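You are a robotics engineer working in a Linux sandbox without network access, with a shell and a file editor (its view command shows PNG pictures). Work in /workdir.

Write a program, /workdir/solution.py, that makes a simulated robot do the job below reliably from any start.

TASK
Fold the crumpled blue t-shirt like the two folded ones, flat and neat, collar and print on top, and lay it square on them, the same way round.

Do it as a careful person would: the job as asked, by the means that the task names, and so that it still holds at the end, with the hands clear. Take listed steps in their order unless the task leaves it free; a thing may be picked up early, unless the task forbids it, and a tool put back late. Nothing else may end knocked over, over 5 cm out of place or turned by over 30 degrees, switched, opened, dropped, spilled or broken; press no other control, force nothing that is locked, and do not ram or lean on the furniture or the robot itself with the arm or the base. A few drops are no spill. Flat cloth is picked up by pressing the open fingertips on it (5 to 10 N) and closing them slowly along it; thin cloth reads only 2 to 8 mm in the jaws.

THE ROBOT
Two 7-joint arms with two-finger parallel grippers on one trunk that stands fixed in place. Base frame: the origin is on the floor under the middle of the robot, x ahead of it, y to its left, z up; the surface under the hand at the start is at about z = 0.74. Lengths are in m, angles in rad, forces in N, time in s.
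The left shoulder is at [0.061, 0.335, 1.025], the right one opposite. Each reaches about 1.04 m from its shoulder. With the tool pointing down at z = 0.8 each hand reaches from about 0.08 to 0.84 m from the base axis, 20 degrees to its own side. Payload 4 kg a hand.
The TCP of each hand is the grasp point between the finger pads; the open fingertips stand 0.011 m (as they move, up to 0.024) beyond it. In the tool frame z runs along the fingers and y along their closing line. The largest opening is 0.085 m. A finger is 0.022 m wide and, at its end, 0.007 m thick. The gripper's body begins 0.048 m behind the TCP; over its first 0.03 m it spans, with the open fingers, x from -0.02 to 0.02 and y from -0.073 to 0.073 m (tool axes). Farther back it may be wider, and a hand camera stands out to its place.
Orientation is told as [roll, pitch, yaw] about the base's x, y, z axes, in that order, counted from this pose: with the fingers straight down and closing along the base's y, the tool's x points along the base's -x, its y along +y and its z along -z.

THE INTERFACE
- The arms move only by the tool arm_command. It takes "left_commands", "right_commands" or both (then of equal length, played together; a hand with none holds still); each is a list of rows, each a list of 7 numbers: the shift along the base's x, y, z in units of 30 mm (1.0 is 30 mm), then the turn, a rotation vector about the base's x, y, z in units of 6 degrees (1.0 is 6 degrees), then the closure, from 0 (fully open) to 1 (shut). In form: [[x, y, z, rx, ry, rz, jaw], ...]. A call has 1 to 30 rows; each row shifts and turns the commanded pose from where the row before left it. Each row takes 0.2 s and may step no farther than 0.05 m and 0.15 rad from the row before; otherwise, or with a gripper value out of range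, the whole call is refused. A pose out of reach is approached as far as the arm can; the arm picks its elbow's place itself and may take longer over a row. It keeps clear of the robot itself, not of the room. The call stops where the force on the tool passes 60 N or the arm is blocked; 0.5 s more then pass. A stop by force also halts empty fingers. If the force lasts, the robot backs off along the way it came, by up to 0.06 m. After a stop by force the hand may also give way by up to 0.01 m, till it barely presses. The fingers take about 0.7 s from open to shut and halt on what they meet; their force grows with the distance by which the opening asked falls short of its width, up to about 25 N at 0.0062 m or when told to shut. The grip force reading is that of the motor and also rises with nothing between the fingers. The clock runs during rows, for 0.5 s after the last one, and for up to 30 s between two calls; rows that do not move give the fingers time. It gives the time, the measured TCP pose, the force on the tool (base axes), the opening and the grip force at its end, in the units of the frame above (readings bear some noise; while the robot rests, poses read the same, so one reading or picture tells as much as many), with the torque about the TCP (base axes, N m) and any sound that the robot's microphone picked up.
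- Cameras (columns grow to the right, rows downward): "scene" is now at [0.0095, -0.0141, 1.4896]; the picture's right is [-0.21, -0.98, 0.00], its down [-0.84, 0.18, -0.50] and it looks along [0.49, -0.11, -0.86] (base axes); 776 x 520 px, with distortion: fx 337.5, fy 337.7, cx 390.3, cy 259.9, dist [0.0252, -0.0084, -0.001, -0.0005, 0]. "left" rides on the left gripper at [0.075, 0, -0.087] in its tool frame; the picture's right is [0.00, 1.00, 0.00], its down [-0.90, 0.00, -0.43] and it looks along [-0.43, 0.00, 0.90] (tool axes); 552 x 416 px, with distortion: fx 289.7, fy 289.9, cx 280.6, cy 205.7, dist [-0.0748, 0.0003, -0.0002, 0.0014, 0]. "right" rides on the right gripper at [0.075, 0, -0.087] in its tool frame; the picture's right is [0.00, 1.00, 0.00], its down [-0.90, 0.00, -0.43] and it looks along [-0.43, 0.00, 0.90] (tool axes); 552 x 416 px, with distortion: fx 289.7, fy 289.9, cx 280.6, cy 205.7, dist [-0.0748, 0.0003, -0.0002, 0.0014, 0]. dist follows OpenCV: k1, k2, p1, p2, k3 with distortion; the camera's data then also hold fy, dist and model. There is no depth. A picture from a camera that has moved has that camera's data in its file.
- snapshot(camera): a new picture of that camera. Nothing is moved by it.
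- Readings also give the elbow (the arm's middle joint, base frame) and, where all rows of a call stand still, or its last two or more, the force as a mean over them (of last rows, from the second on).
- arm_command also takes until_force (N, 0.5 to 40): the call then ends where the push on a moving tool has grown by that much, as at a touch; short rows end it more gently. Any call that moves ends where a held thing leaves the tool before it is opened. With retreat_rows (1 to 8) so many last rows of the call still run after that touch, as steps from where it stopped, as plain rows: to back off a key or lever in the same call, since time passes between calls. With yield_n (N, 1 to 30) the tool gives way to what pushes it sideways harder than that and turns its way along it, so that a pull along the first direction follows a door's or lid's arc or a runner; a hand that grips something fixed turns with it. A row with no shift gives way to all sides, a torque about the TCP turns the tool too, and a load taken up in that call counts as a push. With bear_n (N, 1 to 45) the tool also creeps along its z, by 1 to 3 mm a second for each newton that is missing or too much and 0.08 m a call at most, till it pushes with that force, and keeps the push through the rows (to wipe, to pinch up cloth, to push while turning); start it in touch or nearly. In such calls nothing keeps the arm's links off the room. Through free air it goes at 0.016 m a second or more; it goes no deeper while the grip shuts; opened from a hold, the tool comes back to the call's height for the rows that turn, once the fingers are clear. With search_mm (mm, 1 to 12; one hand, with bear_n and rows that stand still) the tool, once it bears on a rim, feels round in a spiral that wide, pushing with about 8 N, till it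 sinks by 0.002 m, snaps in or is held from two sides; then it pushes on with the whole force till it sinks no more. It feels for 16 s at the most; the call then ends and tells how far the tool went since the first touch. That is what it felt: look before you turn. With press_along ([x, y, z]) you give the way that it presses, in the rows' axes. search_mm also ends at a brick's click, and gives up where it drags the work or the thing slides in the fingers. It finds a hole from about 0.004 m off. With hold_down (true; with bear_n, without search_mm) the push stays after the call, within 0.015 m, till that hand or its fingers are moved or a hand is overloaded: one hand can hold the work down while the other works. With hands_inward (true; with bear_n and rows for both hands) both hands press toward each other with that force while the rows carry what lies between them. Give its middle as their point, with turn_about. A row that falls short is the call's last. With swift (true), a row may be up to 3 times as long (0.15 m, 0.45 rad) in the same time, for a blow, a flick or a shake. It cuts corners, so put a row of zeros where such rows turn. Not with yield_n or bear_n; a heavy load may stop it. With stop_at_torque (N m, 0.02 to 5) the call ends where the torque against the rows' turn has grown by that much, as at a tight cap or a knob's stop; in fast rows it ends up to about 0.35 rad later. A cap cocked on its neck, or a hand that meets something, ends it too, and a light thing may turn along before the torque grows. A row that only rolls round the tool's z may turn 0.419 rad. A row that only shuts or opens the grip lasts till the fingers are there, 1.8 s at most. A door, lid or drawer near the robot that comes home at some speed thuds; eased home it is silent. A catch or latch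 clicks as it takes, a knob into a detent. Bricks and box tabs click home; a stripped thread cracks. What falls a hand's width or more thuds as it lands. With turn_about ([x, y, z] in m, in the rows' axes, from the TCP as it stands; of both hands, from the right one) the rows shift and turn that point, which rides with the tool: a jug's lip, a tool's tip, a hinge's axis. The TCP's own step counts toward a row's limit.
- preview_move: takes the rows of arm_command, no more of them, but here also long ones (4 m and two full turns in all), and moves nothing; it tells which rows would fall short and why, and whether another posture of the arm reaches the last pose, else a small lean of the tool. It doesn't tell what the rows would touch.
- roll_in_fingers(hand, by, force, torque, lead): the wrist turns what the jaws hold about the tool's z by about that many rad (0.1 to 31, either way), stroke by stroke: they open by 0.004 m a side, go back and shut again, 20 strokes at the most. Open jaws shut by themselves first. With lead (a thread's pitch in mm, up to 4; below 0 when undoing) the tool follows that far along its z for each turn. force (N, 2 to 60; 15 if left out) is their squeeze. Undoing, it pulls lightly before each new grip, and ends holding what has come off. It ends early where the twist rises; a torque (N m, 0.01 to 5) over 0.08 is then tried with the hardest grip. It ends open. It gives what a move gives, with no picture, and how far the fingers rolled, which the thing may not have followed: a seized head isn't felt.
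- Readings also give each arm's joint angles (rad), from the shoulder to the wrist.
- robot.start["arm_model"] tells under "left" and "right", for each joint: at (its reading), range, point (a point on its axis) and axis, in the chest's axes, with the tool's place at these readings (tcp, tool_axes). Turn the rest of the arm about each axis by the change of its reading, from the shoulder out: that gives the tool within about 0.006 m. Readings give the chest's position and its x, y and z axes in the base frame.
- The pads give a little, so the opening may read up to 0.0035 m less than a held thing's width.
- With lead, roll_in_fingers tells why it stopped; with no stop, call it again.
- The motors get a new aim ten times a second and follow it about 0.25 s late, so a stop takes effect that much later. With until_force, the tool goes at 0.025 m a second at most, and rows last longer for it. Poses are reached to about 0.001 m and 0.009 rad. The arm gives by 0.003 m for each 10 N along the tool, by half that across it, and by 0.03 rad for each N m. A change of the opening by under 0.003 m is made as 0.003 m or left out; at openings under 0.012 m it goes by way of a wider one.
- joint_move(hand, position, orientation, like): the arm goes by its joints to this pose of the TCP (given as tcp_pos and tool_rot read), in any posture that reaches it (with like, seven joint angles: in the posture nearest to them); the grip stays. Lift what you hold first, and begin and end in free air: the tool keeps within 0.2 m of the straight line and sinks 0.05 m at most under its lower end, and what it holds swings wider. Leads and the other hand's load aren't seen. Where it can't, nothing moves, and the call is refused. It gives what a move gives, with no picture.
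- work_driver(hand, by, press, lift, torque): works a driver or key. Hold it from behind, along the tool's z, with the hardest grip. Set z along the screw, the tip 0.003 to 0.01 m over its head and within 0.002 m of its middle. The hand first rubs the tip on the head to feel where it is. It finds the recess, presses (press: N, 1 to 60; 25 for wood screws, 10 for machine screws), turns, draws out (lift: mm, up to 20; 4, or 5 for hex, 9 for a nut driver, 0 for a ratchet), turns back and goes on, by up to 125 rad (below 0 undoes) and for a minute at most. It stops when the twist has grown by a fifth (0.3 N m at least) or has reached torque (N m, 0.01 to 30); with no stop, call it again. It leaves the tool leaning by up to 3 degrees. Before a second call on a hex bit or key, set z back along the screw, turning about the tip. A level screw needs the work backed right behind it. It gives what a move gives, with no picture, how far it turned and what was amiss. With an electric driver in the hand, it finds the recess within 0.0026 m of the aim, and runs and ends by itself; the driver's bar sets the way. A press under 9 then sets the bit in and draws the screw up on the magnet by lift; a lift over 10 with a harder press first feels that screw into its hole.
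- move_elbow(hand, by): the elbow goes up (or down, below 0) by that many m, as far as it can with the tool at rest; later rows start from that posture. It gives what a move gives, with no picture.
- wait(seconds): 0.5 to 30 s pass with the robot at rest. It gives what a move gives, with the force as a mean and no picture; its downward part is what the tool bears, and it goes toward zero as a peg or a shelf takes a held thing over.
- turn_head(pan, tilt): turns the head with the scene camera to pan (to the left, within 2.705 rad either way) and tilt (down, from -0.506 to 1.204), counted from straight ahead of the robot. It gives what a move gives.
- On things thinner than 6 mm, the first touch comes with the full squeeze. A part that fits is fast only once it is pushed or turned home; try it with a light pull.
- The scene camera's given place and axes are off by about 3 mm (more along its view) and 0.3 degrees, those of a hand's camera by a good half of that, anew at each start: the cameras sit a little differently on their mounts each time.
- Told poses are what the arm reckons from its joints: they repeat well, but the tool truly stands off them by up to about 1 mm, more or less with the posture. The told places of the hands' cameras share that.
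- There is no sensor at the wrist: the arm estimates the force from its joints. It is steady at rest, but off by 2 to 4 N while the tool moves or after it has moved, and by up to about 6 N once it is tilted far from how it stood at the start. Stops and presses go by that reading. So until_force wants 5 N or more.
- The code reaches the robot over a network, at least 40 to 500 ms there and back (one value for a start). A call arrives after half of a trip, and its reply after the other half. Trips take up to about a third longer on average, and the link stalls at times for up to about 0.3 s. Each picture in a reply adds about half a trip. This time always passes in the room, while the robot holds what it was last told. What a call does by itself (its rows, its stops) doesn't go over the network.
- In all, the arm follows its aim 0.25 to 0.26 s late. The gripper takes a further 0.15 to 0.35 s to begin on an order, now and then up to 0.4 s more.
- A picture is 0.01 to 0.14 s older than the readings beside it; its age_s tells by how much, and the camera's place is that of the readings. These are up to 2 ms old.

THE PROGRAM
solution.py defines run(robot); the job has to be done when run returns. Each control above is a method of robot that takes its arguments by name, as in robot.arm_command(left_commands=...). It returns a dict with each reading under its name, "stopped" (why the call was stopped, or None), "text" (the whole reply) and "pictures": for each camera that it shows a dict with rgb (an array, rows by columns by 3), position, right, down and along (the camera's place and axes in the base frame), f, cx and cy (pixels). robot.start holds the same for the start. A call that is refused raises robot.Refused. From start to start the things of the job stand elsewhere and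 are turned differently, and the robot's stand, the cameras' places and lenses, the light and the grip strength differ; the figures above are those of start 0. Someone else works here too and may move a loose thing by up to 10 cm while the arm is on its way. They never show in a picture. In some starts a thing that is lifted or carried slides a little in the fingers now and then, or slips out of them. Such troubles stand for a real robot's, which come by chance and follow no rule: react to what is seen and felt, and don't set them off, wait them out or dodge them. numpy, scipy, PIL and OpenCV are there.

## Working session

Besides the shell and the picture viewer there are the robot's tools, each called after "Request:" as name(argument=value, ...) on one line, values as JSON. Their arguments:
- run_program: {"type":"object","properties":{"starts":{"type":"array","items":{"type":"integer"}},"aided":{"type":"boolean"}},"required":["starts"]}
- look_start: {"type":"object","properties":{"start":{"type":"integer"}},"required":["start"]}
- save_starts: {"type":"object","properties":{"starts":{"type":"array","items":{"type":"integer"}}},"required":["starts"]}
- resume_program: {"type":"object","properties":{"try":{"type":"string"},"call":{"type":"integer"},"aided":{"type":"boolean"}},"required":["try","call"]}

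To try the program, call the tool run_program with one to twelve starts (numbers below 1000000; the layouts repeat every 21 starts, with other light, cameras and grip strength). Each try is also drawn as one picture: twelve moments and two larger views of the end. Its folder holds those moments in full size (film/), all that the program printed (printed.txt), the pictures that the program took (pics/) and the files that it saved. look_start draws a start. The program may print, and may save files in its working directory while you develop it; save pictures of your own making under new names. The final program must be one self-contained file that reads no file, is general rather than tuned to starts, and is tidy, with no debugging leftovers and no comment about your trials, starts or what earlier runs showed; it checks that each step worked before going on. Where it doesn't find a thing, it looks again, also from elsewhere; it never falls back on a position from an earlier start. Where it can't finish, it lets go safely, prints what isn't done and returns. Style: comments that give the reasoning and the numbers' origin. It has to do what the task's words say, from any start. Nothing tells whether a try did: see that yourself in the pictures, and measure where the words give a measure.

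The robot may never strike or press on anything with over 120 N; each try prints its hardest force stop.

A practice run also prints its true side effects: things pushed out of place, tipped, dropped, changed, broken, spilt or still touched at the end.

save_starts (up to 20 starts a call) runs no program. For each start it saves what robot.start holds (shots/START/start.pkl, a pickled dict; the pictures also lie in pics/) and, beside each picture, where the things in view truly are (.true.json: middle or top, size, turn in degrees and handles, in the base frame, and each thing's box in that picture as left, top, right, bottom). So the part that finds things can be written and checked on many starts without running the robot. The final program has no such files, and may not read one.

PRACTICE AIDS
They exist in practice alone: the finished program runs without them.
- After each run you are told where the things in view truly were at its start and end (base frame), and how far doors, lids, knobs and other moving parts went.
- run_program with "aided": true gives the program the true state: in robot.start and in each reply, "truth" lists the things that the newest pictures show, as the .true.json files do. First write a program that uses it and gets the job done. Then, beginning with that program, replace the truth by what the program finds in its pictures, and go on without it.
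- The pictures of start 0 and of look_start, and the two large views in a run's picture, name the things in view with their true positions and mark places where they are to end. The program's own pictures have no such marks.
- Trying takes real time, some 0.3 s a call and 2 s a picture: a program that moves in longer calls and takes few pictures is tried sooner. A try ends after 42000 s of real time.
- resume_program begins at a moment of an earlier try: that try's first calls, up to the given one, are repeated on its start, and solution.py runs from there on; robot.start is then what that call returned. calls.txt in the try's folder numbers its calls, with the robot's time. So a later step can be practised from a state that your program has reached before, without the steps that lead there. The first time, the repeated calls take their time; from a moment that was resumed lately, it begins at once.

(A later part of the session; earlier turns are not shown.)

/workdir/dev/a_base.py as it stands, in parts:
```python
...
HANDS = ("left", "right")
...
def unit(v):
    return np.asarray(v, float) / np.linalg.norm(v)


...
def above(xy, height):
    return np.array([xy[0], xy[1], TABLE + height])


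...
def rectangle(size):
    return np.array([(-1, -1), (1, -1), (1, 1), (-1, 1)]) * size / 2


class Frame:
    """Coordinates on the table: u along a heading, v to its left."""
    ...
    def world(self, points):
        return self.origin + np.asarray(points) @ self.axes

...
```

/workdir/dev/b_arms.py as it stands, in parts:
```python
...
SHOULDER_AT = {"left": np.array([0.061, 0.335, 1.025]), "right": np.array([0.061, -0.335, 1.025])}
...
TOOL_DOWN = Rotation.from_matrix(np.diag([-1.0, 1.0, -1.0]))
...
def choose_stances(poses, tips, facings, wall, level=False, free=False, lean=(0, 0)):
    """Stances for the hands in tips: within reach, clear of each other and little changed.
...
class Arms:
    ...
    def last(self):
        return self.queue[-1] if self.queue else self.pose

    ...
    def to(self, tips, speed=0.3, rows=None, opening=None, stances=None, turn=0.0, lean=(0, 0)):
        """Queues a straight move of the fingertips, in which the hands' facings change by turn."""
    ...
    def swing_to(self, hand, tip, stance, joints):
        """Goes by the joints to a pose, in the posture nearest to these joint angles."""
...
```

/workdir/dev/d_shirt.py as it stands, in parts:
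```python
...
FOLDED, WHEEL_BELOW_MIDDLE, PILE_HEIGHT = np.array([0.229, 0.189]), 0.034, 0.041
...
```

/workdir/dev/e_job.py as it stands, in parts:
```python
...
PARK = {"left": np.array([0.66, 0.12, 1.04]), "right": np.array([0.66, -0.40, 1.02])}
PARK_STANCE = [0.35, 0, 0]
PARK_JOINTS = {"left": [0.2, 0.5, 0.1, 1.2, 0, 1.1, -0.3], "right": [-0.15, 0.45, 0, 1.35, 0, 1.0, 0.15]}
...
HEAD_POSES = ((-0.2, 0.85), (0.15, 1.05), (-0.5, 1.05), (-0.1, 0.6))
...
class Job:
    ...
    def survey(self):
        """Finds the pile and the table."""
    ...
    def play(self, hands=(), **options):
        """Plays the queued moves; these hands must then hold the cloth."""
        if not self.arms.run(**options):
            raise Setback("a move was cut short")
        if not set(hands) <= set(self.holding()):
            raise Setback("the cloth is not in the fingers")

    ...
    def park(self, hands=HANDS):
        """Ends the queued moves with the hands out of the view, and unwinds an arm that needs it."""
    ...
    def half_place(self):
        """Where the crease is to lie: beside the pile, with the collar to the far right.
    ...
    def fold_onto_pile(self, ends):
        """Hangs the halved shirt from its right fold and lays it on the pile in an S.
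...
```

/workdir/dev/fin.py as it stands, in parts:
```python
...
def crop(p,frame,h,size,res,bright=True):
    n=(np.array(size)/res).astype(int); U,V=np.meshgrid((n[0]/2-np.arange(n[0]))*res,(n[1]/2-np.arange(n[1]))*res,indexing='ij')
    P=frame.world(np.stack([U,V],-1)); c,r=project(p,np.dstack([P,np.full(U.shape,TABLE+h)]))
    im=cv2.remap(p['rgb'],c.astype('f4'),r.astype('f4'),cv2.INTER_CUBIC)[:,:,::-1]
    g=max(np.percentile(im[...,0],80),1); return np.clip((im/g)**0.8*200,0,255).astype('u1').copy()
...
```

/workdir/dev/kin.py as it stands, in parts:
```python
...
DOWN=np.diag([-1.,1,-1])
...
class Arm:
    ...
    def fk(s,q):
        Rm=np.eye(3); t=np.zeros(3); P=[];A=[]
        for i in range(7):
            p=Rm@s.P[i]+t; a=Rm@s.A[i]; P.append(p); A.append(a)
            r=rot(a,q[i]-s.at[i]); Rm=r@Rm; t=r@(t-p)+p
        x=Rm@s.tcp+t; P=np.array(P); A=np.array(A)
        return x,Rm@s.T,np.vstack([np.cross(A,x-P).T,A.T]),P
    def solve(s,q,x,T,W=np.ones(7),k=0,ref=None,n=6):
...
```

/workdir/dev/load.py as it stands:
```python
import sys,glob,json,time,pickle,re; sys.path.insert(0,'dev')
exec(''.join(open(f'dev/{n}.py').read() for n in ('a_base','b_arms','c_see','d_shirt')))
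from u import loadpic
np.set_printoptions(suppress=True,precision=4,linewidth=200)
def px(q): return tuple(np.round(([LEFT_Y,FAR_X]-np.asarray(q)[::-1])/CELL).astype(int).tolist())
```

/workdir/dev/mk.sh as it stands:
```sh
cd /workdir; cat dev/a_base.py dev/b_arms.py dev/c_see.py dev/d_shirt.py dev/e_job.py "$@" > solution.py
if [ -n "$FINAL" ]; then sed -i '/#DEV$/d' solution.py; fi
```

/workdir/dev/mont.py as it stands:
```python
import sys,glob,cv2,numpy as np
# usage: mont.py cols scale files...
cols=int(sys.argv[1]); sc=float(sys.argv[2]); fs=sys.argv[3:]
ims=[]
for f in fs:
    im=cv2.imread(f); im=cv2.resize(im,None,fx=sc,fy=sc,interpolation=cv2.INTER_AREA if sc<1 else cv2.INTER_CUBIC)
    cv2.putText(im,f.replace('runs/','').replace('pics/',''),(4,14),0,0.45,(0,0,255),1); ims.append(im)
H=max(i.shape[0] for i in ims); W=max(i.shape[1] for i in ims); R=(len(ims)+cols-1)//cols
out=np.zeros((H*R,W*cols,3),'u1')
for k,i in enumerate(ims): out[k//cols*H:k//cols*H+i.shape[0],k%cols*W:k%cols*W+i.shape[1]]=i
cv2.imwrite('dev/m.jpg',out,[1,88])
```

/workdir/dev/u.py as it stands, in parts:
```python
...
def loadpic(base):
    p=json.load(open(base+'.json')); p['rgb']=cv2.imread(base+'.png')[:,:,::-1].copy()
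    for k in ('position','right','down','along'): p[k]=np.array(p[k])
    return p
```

```bash
cd /workdir && cat > dev/y_elbow.py <<'EOF'

import pickle, time
class Slow:
    """plays rows n at a time and logs the joints"""
    def __init__(s, robot): s.r = robot; s.start = robot.start; s.Refused = robot.Refused; s.log = []; s.n = 2; s.last = robot.start; s.tag = ''
    def note(s, name, kw, r):
        s.last = r; s.log.append((s.tag, name, kw, {k: v for k, v in r.items() if k not in ('pictures', 'truth')})); pickle.dump((s.start['arm_model'], s.log), open('log.pkl', 'wb'))
    def arm_command(s, **kw):
        N = max(len(kw.get(h + '_commands', [])) for h in HANDS)
        for i in range(0, N, s.n):
            k = {a: (b[i:i + s.n] if a.endswith('commands') else b) for a, b in kw.items()}
            r = s.r.arm_command(**k); s.note('arm', k, r)
            if r['stopped']: break
            if r['left_elbow'][1] > 0.345 and s.n < 30:
                r = s.r.move_elbow(hand='left', by=0.1); s.note('elbow', {}, r)
        return r
    def __getattr__(s, name):
        f = getattr(s.r, name)
        def call(**kw):
            r = f(**kw)
            if name != 'snapshot': s.note(name, kw, r)
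            return r
        return call
class Air(Job):
    def holding(self): return list(HANDS)
    def follow_pile(self, p): pass
    def snapshot(self, head=HEAD_POSES[0]):
        if self.pile is not None and self.front is not None:
            if self.fix: self.arms.call('move_elbow', hand='left', by=0.1)
            return None
        return Job.snapshot(self, head)
    def peek(self): return self.picture
    def pinch(self, spots, facings, free=False, **k):
        st = choose_stances(self.arms.last(), {h: above(spots[h], 0) for h in spots}, facings, self.arms.wall, level=True, free=free)
        self.arms.to({h: above(spots[h], 0.1) for h in spots}, 0.6, stances=st, opening=0.02); self.play()
def run(robot):
    global PILE_HEIGHT
    slow = Slow(robot); job = Air(slow); job.fix = False; job.survey(); PILE_HEIGHT += 0.01
    ends = list(job.half_place().world([(0.0, -0.115), (0.162, -0.115)]))
    for tag, n, fix in (('A', 2, False), ('B', 30, True)):
        slow.tag, slow.n, job.fix = tag, n, fix
        try: job.fold_onto_pile(ends)
        except Setback as e: print(e); job.park()
        for h in HANDS: job.arms.swing_to(h, PARK[h], PARK_STANCE, PARK_JOINTS[h])
EOF
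sh dev/mk.sh dev/y_elbow.py
```

```text
(no output)
```

Request:
run_program(starts=[1,4,0,7], aided=true)

```text
start 1: the program ran to its end; ended at 82 s after 38 calls; force stops 0; side effects: none; picture: runs/022_start1/film.png
truly, at the start (base frame, m): blue t-shirt middle [0.452, -0.089, 0.765], its own corners (two of the hem, then the upper outer ends) [[0.386, -0.1, 0.742], [0.454, -0.114, 0.767], [0.418, -0.012, 0.741], [0.442, -0.168, 0.741]], the middle of its top edge [0.512, -0.007, 0.741], 21% lying open; folded blue t-shirt middle [0.529, 0.222, 0.771], turned -100.0 degrees; folded blue t-shirt middle [0.525, 0.21, 0.75], turned -103.0 degrees
truly, at the end (base frame, m): blue t-shirt middle [0.452, -0.089, 0.765], its own corners (two of the hem, then the upper outer ends) [[0.386, -0.1, 0.742], [0.454, -0.114, 0.767], [0.418, -0.012, 0.741], [0.442, -0.168, 0.741]], the middle of its top edge [0.512, -0.007, 0.741], 21% lying open; folded blue t-shirt middle [0.529, 0.222, 0.771], turned -100.0 degrees; folded blue t-shirt middle [0.525, 0.21, 0.75], turned -103.0 degrees
pile [0.53249506 0.23116209] -9.886867036849345 front 0.19799999999999907 close (array([0.53249506, 0.23116209]), np.float64(-9.886867036849345))

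start 4: the program ran to its end; ended at 83 s after 38 calls; force stops 0; side effects: none; picture: runs/022_start4/film.png
truly, at the start (base frame, m): blue t-shirt middle [0.563, -0.118, 0.765], its own corners (two of the hem, then the upper outer ends) [[0.497, -0.128, 0.742], [0.565, -0.143, 0.767], [0.53, -0.041, 0.741], [0.552, -0.197, 0.741]], the middle of its top edge [0.624, -0.037, 0.741], 21% lying open; folded blue t-shirt middle [0.715, 0.195, 0.771], turned -109.0 degrees; folded blue t-shirt middle [0.71, 0.19, 0.75], turned -112.0 degrees
truly, at the end (base frame, m): blue t-shirt middle [0.563, -0.118, 0.765], its own corners (two of the hem, then the upper outer ends) [[0.497, -0.128, 0.742], [0.565, -0.143, 0.767], [0.53, -0.041, 0.741], [0.552, -0.197, 0.741]], the middle of its top edge [0.624, -0.037, 0.741], 21% lying open; folded blue t-shirt middle [0.715, 0.195, 0.771], turned -109.0 degrees; folded blue t-shirt middle [0.71, 0.19, 0.75], turned -112.0 degrees
pile [0.71113027 0.1938804 ] -19.08964870007458 front 0.39599999999999924 close (array([0.71113027, 0.1938804 ]), np.float64(-19.08964870007458))

start 0: the program ran to its end; ended at 82 s after 37 calls; force stops 0; side effects: none; picture: runs/022_start0/film.png
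truly, at the start (base frame, m): blue t-shirt middle [0.405, -0.12, 0.765], its own corners (two of the hem, then the upper outer ends) [[0.338, -0.109, 0.742], [0.399, -0.144, 0.767], [0.397, -0.037, 0.741], [0.37, -0.192, 0.741]], the middle of its top edge [0.487, -0.061, 0.741], 21% lying open; folded blue t-shirt middle [0.44, 0.208, 0.771], turned -90.0 degrees; folded blue t-shirt middle [0.439, 0.199, 0.75], turned -92.0 degrees
truly, at the end (base frame, m): blue t-shirt middle [0.405, -0.12, 0.765], its own corners (two of the hem, then the upper outer ends) [[0.338, -0.109, 0.742], [0.399, -0.144, 0.767], [0.397, -0.037, 0.741], [0.37, -0.192, 0.741]], the middle of its top edge [0.487, -0.061, 0.741], 21% lying open; folded blue t-shirt middle [0.44, 0.208, 0.771], turned -90.0 degrees; folded blue t-shirt middle [0.439, 0.199, 0.75], turned -92.0 degrees
pile [0.43466658 0.21125548] -0.13119825357183001 front 0.18599999999999905 close (array([0.43466658, 0.21125548]), np.float64(-0.13119825357183001))

start 7: the program ran to its end; ended at 80 s after 40 calls; force stops 0; side effects: none; picture: runs/022_start7/film.png
truly, at the start (base frame, m): blue t-shirt middle [0.517, -0.096, 0.765], its own corners (two of the hem, then the upper outer ends) [[0.452, -0.078, 0.742], [0.508, -0.119, 0.767], [0.518, -0.012, 0.741], [0.474, -0.164, 0.741]], the middle of its top edge [0.605, -0.046, 0.741], 21% lying open; folded blue t-shirt middle [0.474, 0.246, 0.771], turned -99.0 degrees; folded blue t-shirt middle [0.471, 0.232, 0.75], turned -102.0 degrees
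truly, at the end (base frame, m): blue t-shirt middle [0.517, -0.096, 0.765], its own corners (two of the hem, then the upper outer ends) [[0.452, -0.078, 0.742], [0.508, -0.119, 0.767], [0.518, -0.012, 0.741], [0.474, -0.164, 0.741]], the middle of its top edge [0.605, -0.046, 0.741], 21% lying open; folded blue t-shirt middle [0.474, 0.246, 0.771], turned -99.0 degrees; folded blue t-shirt middle [0.471, 0.232, 0.75], turned -102.0 degrees
pile [0.47554114 0.24743295] -9.423851230454783 front 0.29599999999999915 close (array([0.47554114, 0.24743295]), np.float64(-9.423851230454783))
```

```bash
cd /workdir; cat > dev/t28.py <<'EOF'
exec(open('dev/load.py').read()); np.set_printoptions(precision=2)
def swivel(h,r):
    R=Rotation.from_euler('xyz',r[h+'_tool_rot'])*TOOL_DOWN; z=R.apply([0,0,1]); w=np.array(r[h+'_tcp_pos'])-0.3095*z; S=SHOULDER_AT[h]
    l=unit(w-S); up=unit(np.array([0,0,1])-l*l[2]); e=np.array(r[h+'_elbow'])-S
    return np.arctan2(e@np.cross(up,l),e@up),w,z
if __name__=='__main__':
  for k in sys.argv[1:]:
    m,log=pickle.load(open(f'runs/022_start{k}/log.pkl','rb')); print('==',k)
    for tag,name,kw,r in log:
        sl,w,z=swivel('left',r); sr,_,_=swivel('right',r)
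        print(tag,name[:5],len(kw.get('left_commands',[])),r['time_s'],'tcp',np.array(r['left_tcp_pos']),'w',w,'e',np.array(r['left_elbow']),f'sw {sl:.2f} {sr:.2f}','q',np.array(r['left_joint angles']),(r['stopped'] or '')[:30], r['text'].split('\n')[0][:90] if 'elb' in name else '')
  print(np.array(m['left']['range']).T)
EOF
python3 dev/t28.py 1 4
```

```text
== 1
 joint 0 9.0 tcp [0.44 0.12 1.04] w [0.44 0.12 1.35] e [0.21 0.32 1.42] sw 0.26 -0.03 q [ 0.11  0.38 -0.58  1.48  0.21  1.34  2.44]  
 joint 0 18.2 tcp [0.65 0.12 1.06] w [0.55 0.12 1.35] e [0.26 0.25 1.39] sw 0.03 -0.03 q [ 0.4   0.54 -0.01  1.13  0.16  1.15 -0.45]  
 turn_ 0 19.5 tcp [0.65 0.12 1.06] w [0.55 0.12 1.35] e [0.26 0.25 1.39] sw 0.02 -0.03 q [ 0.4   0.54 -0.01  1.13  0.16  1.15 -0.45]  
A arm 2 21.5 tcp [ 0.51 -0.01  0.96] w [0.44 0.01 1.26] e [0.23 0.21 1.39] sw 0.07 0.00 q [ 0.63  0.52 -0.11  1.47  0.22  0.94 -0.5 ]  
A arm 2 23.1 tcp [ 0.38 -0.13  0.86] w [ 0.33 -0.1   1.17] e [0.23 0.13 1.35] sw 0.15 0.03 q [ 0.88  0.67 -0.2   1.55  0.26  0.78 -0.55]  
A arm 2 25.1 tcp [ 0.39 -0.12  0.96] w [ 0.34 -0.09  1.27] e [0.21 0.17 1.39] sw 0.15 0.04 q [ 0.83  0.55 -0.23  1.42  0.22  1.03 -0.47]  
A arm 2 26.4 tcp [ 0.41 -0.08  1.06] w [ 0.36 -0.06  1.37] e [0.2  0.21 1.4 ] sw 0.14 0.05 q [ 0.77  0.46 -0.23  1.24  0.19  1.3  -0.36]  
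A arm 2 27.6 tcp [ 0.4  -0.09  1.14] w [ 0.35 -0.05  1.45] e [0.19 0.21 1.41] sw 0.16 0.05 q [ 0.78  0.43 -0.24  1.02  0.16  1.5  -0.34]  
A arm 1 28.8 tcp [ 0.4  -0.1   1.18] w [ 0.35 -0.05  1.49] e [0.19 0.21 1.41] sw 0.17 0.04 q [ 0.79  0.44 -0.25  0.89  0.15  1.61 -0.34]  
A arm 2 31.4 tcp [ 0.41 -0.03  1.18] w [0.39 0.02 1.49] e [0.19 0.25 1.42] sw 0.14 0.00 q [ 0.61  0.38 -0.24  0.97  0.01  1.66 -0.3 ]  
A arm 2 32.6 tcp [0.41 0.04 1.19] w [0.44 0.09 1.49] e [0.19 0.27 1.42] sw 0.11 -0.05 q [ 0.44  0.35 -0.21  1.   -0.11  1.76 -0.26]  
A arm 2 33.7 tcp [0.41 0.07 1.19] w [0.4  0.06 1.49] e [0.18 0.26 1.42] sw 0.10 -0.07 q [ 0.56  0.33 -0.17  1.03  0.11  1.8  -0.35]  
A arm 2 34.8 tcp [0.41 0.11 1.18] w [0.37 0.03 1.48] e [0.16 0.26 1.43] sw 0.08 -0.10 q [ 0.67  0.3  -0.14  1.1   0.33  1.81 -0.47]  
A arm 2 35.9 tcp [0.42 0.14 1.18] w [0.34 0.01 1.45] e [0.15 0.25 1.43] sw 0.06 -0.13 q [ 0.77  0.28 -0.12  1.23  0.54  1.81 -0.61]  
A arm 2 37.0 tcp [0.42 0.16 1.17] w [ 0.33 -0.01  1.42] e [0.14 0.25 1.43] sw 0.06 -0.16 q [ 0.82  0.28 -0.12  1.33  0.65  1.8  -0.7 ]  
A arm 2 38.9 tcp [0.42 0.17 1.16] w [ 0.33 -0.02  1.39] e [0.15 0.24 1.43] sw 0.06 -0.19 q [ 0.83  0.31 -0.11  1.37  0.67  1.79 -0.74]  
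A arm 2 40.0 tcp [0.43 0.22 1.1 ] w [0.33 0.03 1.33] e [0.14 0.26 1.43] sw 0.04 -0.18 q [ 0.77  0.27 -0.09  1.64  0.72  1.59 -0.81]  
A arm 2 41.2 tcp [0.44 0.27 1.05] w [0.34 0.07 1.26] e [0.15 0.26 1.43] sw 0.03 -0.18 q [ 0.71  0.28 -0.06  1.86  0.8   1.39 -0.9 ]  
A arm 2 42.5 tcp [0.45 0.32 0.99] w [0.34 0.11 1.19] e [0.17 0.25 1.42] sw 0.01 -0.17 q [ 0.65  0.33 -0.    2.05  0.94  1.19 -1.05]  
A arm 2 43.6 tcp [0.45 0.33 0.96] w [0.34 0.12 1.17] e [0.19 0.24 1.42] sw 0.01 -0.12 q [ 0.65  0.38  0.01  2.1   0.98  1.11 -1.15]  
A arm 2 45.5 tcp [0.44 0.28 0.94] w [0.33 0.1  1.17] e [0.19 0.23 1.41] sw 0.03 -0.08 q [ 0.67  0.4  -0.04  2.07  0.89  1.07 -1.14]  
A arm 2 46.6 tcp [0.43 0.24 0.9 ] w [0.34 0.08 1.15] e [0.21 0.22 1.4 ] sw 0.05 -0.09 q [ 0.65  0.46 -0.08  2.03  0.79  0.97 -1.12]  
A arm 2 47.8 tcp [0.42 0.19 0.86] w [0.35 0.07 1.13] e [0.23 0.21 1.39] sw 0.08 -0.10 q [ 0.62  0.53 -0.13  2.    0.71  0.86 -1.11]  
A arm 2 49.7 tcp [0.42 0.16 0.83] w [0.35 0.07 1.11] e [0.25 0.2  1.38] sw 0.10 -0.06 q [ 0.62  0.57 -0.16  2.02  0.74  0.76 -1.19]  
A arm 2 51.9 tcp [0.42 0.14 0.86] w [0.34 0.05 1.14] e [0.23 0.21 1.39] sw 0.12 -0.06 q [ 0.63  0.53 -0.2   1.96  0.68  0.86 -1.14]  
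A arm 2 54.0 tcp [0.46 0.14 0.96] w [0.38 0.06 1.25] e [0.2  0.26 1.42] sw 0.11 -0.02 q [ 0.52  0.38 -0.24  1.75  0.53  1.06 -0.87]  
A arm 2 55.9 tcp [0.56 0.13 1.01] w [0.46 0.09 1.31] e [0.23 0.27 1.41] sw 0.12 0.03 q [ 0.38  0.44 -0.23  1.47  0.42  1.09 -0.68]  
A arm 2 57.1 tcp [0.65 0.12 1.06] w [0.55 0.12 1.35] e [0.27 0.28 1.38] sw 0.17 0.05 q [ 0.27  0.56 -0.24  1.12  0.3   1.18 -0.54]  
A joint 0 59.3 tcp [0.65 0.12 1.06] w [0.55 0.12 1.35] e [0.26 0.25 1.38] sw 0.03 0.05 q [ 0.39  0.54 -0.03  1.13  0.16  1.15 -0.46]  
A joint 0 61.4 tcp [0.65 0.12 1.06] w [0.55 0.12 1.35] e [0.26 0.25 1.38] sw 0.03 -0.03 q [ 0.39  0.54 -0.03  1.13  0.16  1.15 -0.46]  
B arm 4 63.7 tcp [ 0.38 -0.13  0.86] w [ 0.33 -0.1   1.17] e [0.23 0.13 1.35] sw 0.15 0.03 q [ 0.89  0.68 -0.2   1.55  0.29  0.78 -0.57]  
B arm 7 66.0 tcp [ 0.4  -0.1   1.18] w [ 0.35 -0.05  1.49] e [0.19 0.21 1.41] sw 0.18 0.04 q [ 0.79  0.44 -0.26  0.89  0.16  1.6  -0.33]  
B move_ 0 67.0 tcp [ 0.4  -0.1   1.18] w [ 0.35 -0.05  1.49] e [0.19 0.21 1.41] sw 0.17 0.04 q [ 0.79  0.44 -0.26  0.89  0.16  1.6  -0.33]  time_s: 67.0
B arm 30 74.6 tcp [0.42 0.16 0.83] w [0.35 0.07 1.11] e [0.25 0.2  1.38] sw 0.10 -0.05 q [ 0.64  0.57 -0.14  2.02  0.73  0.75 -1.18]  
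B arm 8 78.1 tcp [0.65 0.12 1.06] w [0.55 0.12 1.35] e [0.27 0.28 1.38] sw 0.18 0.05 q [ 0.27  0.56 -0.26  1.13  0.32  1.17 -0.54]  
B joint 0 80.3 tcp [0.65 0.12 1.06] w [0.55 0.12 1.35] e [0.26 0.25 1.38] sw 0.03 0.05 q [ 0.39  0.54 -0.03  1.13  0.17  1.16 -0.45]  
B joint 0 81.6 tcp [0.65 0.12 1.06] w [0.55 0.12 1.35] e [0.26 0.25 1.38] sw 0.03 -0.03 q [ 0.39  0.54 -0.03  1.13  0.17  1.15 -0.45]  
== 4
 joint 0 7.5 tcp [0.45 0.1  1.09] w [0.45 0.1  1.4 ] e [0.21 0.3  1.42] sw 0.21 -0.03 q [ 0.26  0.37 -0.43  1.28  0.15  1.52  2.48]  
 joint 0 16.9 tcp [0.65 0.12 1.06] w [0.55 0.12 1.35] e [0.26 0.25 1.38] sw 0.03 -0.03 q [ 0.4   0.54 -0.02  1.13  0.16  1.15 -0.46]  
 turn_ 0 18.2 tcp [0.65 0.12 1.06] w [0.55 0.12 1.35] e [0.26 0.25 1.38] sw 0.03 -0.03 q [ 0.4   0.54 -0.02  1.13  0.16  1.15 -0.46]  
A arm 2 20.9 tcp [ 0.54 -0.03  0.96] w [ 0.47 -0.01  1.26] e [0.26 0.19 1.37] sw 0.08 0.03 q [ 0.64  0.61 -0.11  1.32  0.21  1.   -0.49]  
A arm 2 22.5 tcp [ 0.43 -0.18  0.86] w [ 0.39 -0.15  1.17] e [0.26 0.1  1.31] sw 0.17 0.07 q [ 0.87  0.83 -0.2   1.24  0.25  0.94 -0.47]  
A arm 2 24.1 tcp [ 0.44 -0.17  0.97] w [ 0.4  -0.14  1.27] e [0.25 0.13 1.34] sw 0.17 0.08 q [ 0.83  0.72 -0.21  1.1   0.22  1.17 -0.4 ]  
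A arm 2 25.2 tcp [ 0.47 -0.14  1.07] w [ 0.42 -0.11  1.37] e [0.24 0.15 1.36] sw 0.17 0.08 q [ 0.79  0.66 -0.21  0.89  0.21  1.44 -0.31]  
A arm 2 26.4 tcp [ 0.46 -0.14  1.14] w [ 0.39 -0.09  1.44] e [0.22 0.17 1.38] sw 0.18 0.08 q [ 0.81  0.58 -0.22  0.8   0.19  1.5  -0.31]  
A arm 1 28.1 tcp [ 0.45 -0.15  1.18] w [ 0.38 -0.08  1.47] e [0.21 0.17 1.38] sw 0.18 0.07 q [ 0.81  0.55 -0.23  0.74  0.18  1.53 -0.31]  
A arm 2 30.6 tcp [ 0.48 -0.08  1.18] w [ 0.42 -0.01  1.48] e [0.22 0.22 1.4 ] sw 0.16 0.05 q [ 0.66  0.48 -0.23  0.84  0.12  1.51 -0.25]  
A arm 2 31.9 tcp [ 0.51 -0.01  1.18] w [0.45 0.05 1.48] e [0.22 0.25 1.41] sw 0.15 0.02 q [ 0.51  0.44 -0.21  0.9   0.06  1.52 -0.17]  
A arm 2 33.8 tcp [0.55 0.05 1.18] w [0.49 0.11 1.48] e [0.23 0.27 1.4 ] sw 0.14 0.00 q [ 0.37  0.45 -0.19  0.88  0.01  1.57 -0.09]  
A arm 2 35.8 tcp [0.58 0.12 1.19] w [0.52 0.18 1.49] e [0.24 0.29 1.4 ] sw 0.12 -0.02 q [ 0.24  0.47 -0.17  0.84 -0.02  1.62 -0.02]  
A arm 2 37.7 tcp [0.59 0.16 1.18] w [0.54 0.21 1.48] e [0.26 0.3  1.4 ] sw 0.12 -0.03 q [ 0.17  0.49 -0.15  0.82 -0.04  1.64  0.03]  
A arm 2 38.9 tcp [0.59 0.16 1.16] w [0.55 0.22 1.47] e [0.25 0.3  1.4 ] sw 0.11 -0.03 q [ 0.15  0.48 -0.15  0.88 -0.04  1.59  0.04]  
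A arm 2 40.8 tcp [0.61 0.21 1.12] w [0.54 0.21 1.42] e [0.23 0.3  1.41] sw 0.07 -0.07 q [ 0.18  0.43 -0.11  1.1   0.09  1.37  0.05]  
A arm 2 42.1 tcp [0.62 0.25 1.07] w [0.53 0.21 1.36] e [0.23 0.3  1.41] sw 0.04 -0.13 q [ 0.21  0.42 -0.06  1.31  0.24  1.15  0.  ]  
A arm 2 43.5 tcp [0.63 0.29 1.02] w [0.52 0.21 1.3 ] e [0.23 0.29 1.41] sw -0.00 -0.22 q [ 0.27  0.44  0.03  1.49  0.41  0.93 -0.12]  
A arm 2 45.4 tcp [0.65 0.33 0.97] w [0.51 0.22 1.22] e [0.25 0.27 1.39] sw -0.06 -0.33 q [ 0.34  0.5   0.13  1.65  0.67  0.71 -0.35]  
A arm 2 47.3 tcp [0.64 0.29 0.97] w [0.54 0.22 1.25] e [0.27 0.29 1.39] sw 0.03 -0.27 q [ 0.21  0.53 -0.03  1.49  0.4   0.91 -0.12]  
A arm 2 48.5 tcp [0.62 0.24 0.93] w [0.53 0.18 1.22] e [0.28 0.27 1.38] sw 0.03 -0.27 q [ 0.28  0.57 -0.03  1.54  0.4   0.85 -0.21]  
A arm 2 49.9 tcp [0.61 0.2  0.88] w [0.53 0.15 1.18] e [0.3  0.25 1.36] sw 0.04 -0.26 q [ 0.35  0.64 -0.03  1.57  0.39  0.8  -0.3 ]  
A arm 2 51.0 tcp [0.59 0.16 0.84] w [0.51 0.11 1.14] e [0.3  0.22 1.35] sw 0.02 -0.19 q [ 0.44  0.68  0.    1.62  0.42  0.69 -0.41]  
A arm 1 52.7 tcp [0.59 0.15 0.83] w [0.49 0.1  1.12] e [0.3  0.2  1.35] sw -0.01 -0.14 q [ 0.51  0.7   0.04  1.68  0.46  0.61 -0.5 ]  
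A arm 2 54.3 tcp [0.58 0.13 0.86] w [0.49 0.08 1.15] e [0.28 0.2  1.36] sw -0.00 -0.14 q [ 0.54  0.65  0.03  1.64  0.43  0.7  -0.5 ]  
A arm 2 56.3 tcp [0.6  0.13 0.97] w [0.5  0.09 1.26] e [0.25 0.24 1.39] sw 0.02 -0.09 q [ 0.49  0.53 -0.02  1.47  0.34  0.94 -0.41]  
A arm 2 57.5 tcp [0.62 0.12 1.01] w [0.52 0.11 1.31] e [0.25 0.25 1.39] sw 0.03 -0.06 q [ 0.44  0.52 -0.02  1.32  0.25  1.03 -0.42]  
A arm 2 59.5 tcp [0.65 0.12 1.06] w [0.55 0.12 1.35] e [0.26 0.25 1.39] sw 0.03 -0.03 q [ 0.39  0.54 -0.02  1.13  0.15  1.15 -0.44]  
A joint 0 61.3 tcp [0.65 0.12 1.06] w [0.55 0.12 1.35] e [0.26 0.25 1.39] sw 0.03 -0.03 q [ 0.39  0.54 -0.02  1.13  0.15  1.15 -0.45]  
A joint 0 63.0 tcp [0.65 0.12 1.06] w [0.55 0.12 1.35] e [0.26 0.25 1.39] sw 0.03 -0.03 q [ 0.39  0.54 -0.02  1.13  0.15  1.15 -0.45]  
B arm 4 65.4 tcp [ 0.43 -0.19  0.86] w [ 0.39 -0.15  1.17] e [0.26 0.1  1.31] sw 0.16 0.08 q [ 0.88  0.82 -0.19  1.24  0.26  0.93 -0.49]  
B arm 7 67.7 tcp [ 0.45 -0.15  1.18] w [ 0.38 -0.08  1.48] e [0.21 0.17 1.38] sw 0.18 0.07 q [ 0.82  0.55 -0.22  0.73  0.19  1.53 -0.31]  
B move_ 0 68.8 tcp [ 0.45 -0.15  1.18] w [ 0.38 -0.08  1.48] e [0.21 0.17 1.38] sw 0.18 0.07 q [ 0.82  0.55 -0.22  0.73  0.19  1.54 -0.31]  time_s: 68.8
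B arm 29 76.2 tcp [0.59 0.15 0.83] w [0.49 0.1  1.12] e [0.3  0.2  1.35] sw -0.02 -0.13 q [ 0.53  0.7   0.05  1.68  0.48  0.6  -0.53]  
B arm 8 79.8 tcp [0.65 0.12 1.06] w [0.55 0.12 1.35] e [0.26 0.25 1.38] sw 0.03 -0.03 q [ 0.4   0.55 -0.02  1.12  0.17  1.16 -0.46]  
B joint 0 80.8 tcp [0.65 0.12 1.06] w [0.55 0.12 1.35] e [0.26 0.25 1.39] sw 0.03 -0.03 q [ 0.4   0.55 -0.02  1.13  0.17  1.16 -0.46]  
B joint 0 82.5 tcp [0.65 0.12 1.06] w [0.55 0.12 1.35] e [0.26 0.25 1.39] sw 0.03 -0.02 q [ 0.4   0.55 -0.02  1.13  0.17  1.16 -0.46]  
[[-3.05 -2.2  -3.05  0.03 -3.05 -2.04 -3.05]
 [ 3.05  2.2   3.05  2.53  3.05  2.04  3.05]]
```

```bash
cd /workdir && cat > dev/t29.py <<'EOF'
exec(open('dev/t28.py').read().split("if __name__")[0])
from kin import Arm,DOWN
from scipy.optimize import minimize
data=[]
for k in (0,1,4,7):
    m,log=pickle.load(open(f'runs/022_start{k}/log.pkl','rb'))
    for (_,_,_,p),(tag,name,kw,r) in zip(log,log[1:]):
        if name=='arm':
            for h in HANDS:
                if h+'_commands' in kw and tag=='A': data.append((Arm(m[h]),h,np.array(p[h+'_joint angles']),kw[h+'_commands'],np.array(r[h+'_joint angles'])))
def sim(a,q,rows,W,K,P):
    x,T,_,_=a.fk(q); half=np.diff(a.rng)[:,0]/2; mid=a.rng.mean(1)
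    for r in rows:
        for _ in range(2):
            x=x+np.array(r[:3])*0.015; T=Rotation.from_rotvec(np.array(r[3:6])*np.radians(3)).as_matrix()@T
            q=a.solve(q,x,T,W=W,k=K,ref=lambda q:-np.sign(q-mid)*np.abs((q-mid)/half)**P/half*9,n=4)
    return q
def err(W,K,P): return np.array([sim(a,q,rows,W,K,P)[2]-q1[2] for a,h,q,rows,q1 in data])
print(len(data),'no change',np.std([q1[2]-q[2] for a,h,q,rows,q1 in data]))
for K,P in ((0,1),(0.003,1),(0.01,1),(0.03,1),(0.05,3),(0.2,3)):
    e=err(np.ones(7),K,P); print(K,P,np.sqrt(np.mean(e**2)).round(4),np.abs(e).max().round(3))
EOF
python3 dev/t29.py; python3 - <<'EOF'
import pickle
m,log=pickle.load(open('/workdir/runs/022_start1/log.pkl','rb')); print(log[-1][3]['right_joint angles'],log[-1][3]['left_joint angles'])
EOF
```

```text
200 no change 0.046445707821067814
0 1 0.0123 0.101
0.003 1 0.0124 0.098
0.01 1 0.0151 0.089
0.03 1 0.0298 0.085
0.05 3 0.0206 0.088
0.2 3 0.0651 0.216
[-0.159, 0.454, -0.023, 1.342, -0.044, 1.0, 0.154] [0.391, 0.543, -0.028, 1.129, 0.168, 1.154, -0.452]
```

```bash
cd /workdir && cat > dev/t30.py <<'EOF'
exec(open('dev/fin.py').read().split('rows=[]')[0])
ims=[]
for d,f,h in (('021_start2','008',0.035),('021_start4','008',0.035),('021_start4','045',0.055)):
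    t=open(f'runs/{d}/printed.txt').read(); T=re.findall(r"T pile (\[.*?\]) (\S+)",t)[:2]
    c,yaw=max([(ast.literal_eval(a),float(b)) for a,b in T],key=lambda t:t[0][2]); true=Frame(c[:2],np.radians(yaw+90))
    im=crop(loadpic(f'runs/{d}/pics/{f}_left'),true,h,(0.32,0.32),0.0008); cv2.rectangle(im,(200-118,200-143),(200+118,200+143),(0,0,255),1); ims.append(im)
f=cv2.imread('runs/021_start2/film.png'); print(f.shape); H=f.shape[0]
b=f[int(H*0.62):]; b=cv2.resize(b,(1200,b.shape[0]*1200//b.shape[1]))
cv2.imwrite('dev/m.jpg',np.vstack([np.hstack(ims),b]),[1,90])
EOF
python3 dev/t30.py
```

```text
(1000, 1280, 3)
```

View /workdir/dev/m.jpg

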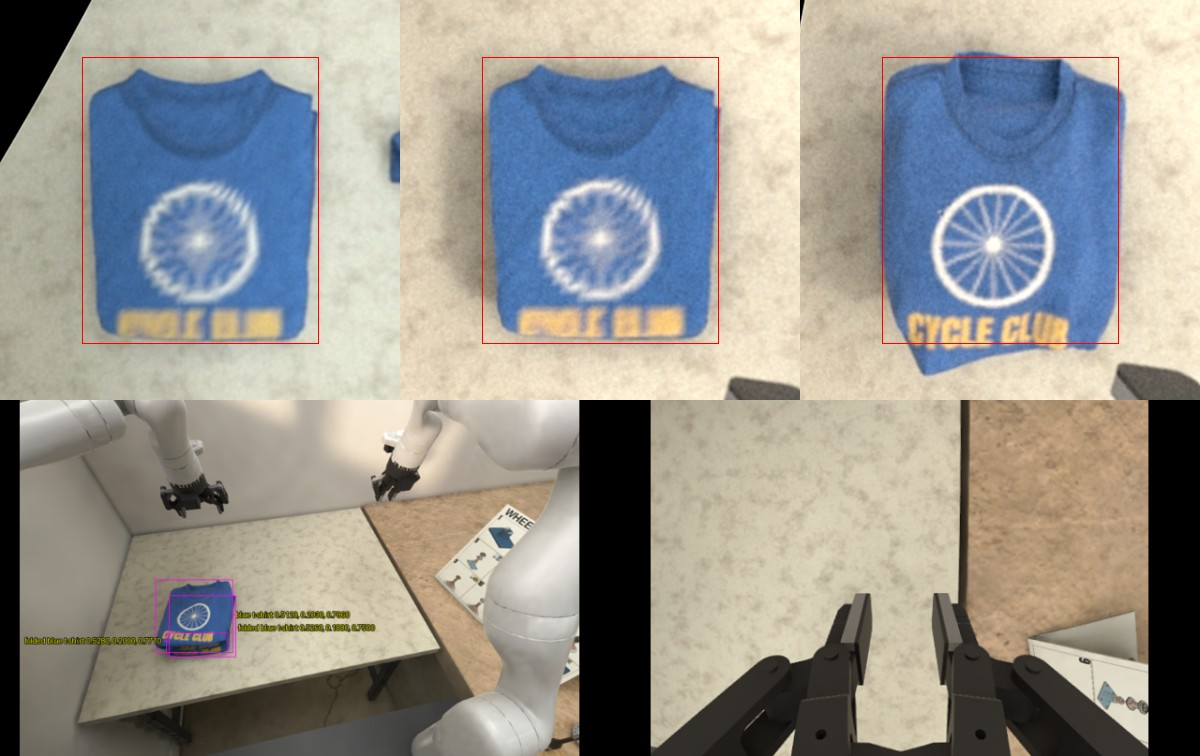

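```bash
cd /workdir && cat dev/y_pat.py | head -40; python3 dev/mont.py 4 0.8 runs/019_start*/pics/04[0-9]_right.png
```

```text
_peek = Job.peek
def side_view(self):
    arms = self.arms
    arms.to({"right": above(self.pile.world((0, -0.2)), 0.09)}, 0.6, opening=JAWS, stances={"right": np.r_[0.85 * self.pile.axes[1], self.pile.angle - np.pi / 2]})
    arms.run(); self.robot.snapshot(camera="right")
    arms.to({"right": PARK["right"]}, 0.6, stances={"right": PARK_STANCE}); arms.run()
def peek(self):
    arms = self.arms
    self.park(["left"]); side_view(self)
    for u, v in ((0.07, -0.065), (-0.07, -0.065), (-0.03, 0)):
        spot = self.pile.world((u, v))
        arms.to({"left": above(spot, PILE_HEIGHT + 0.08)}, 0.6, opening=0.04)
        arms.by(["left"], [0, 0, -0.076], 0.2); arms.by(["left"], 0, rows=1); arms.by(["left"], [0, 0, 0.076], 0.2)
    arms.run()
    self.park(["left"]); side_view(self)
    return _peek(self)
Job.peek = peek
```

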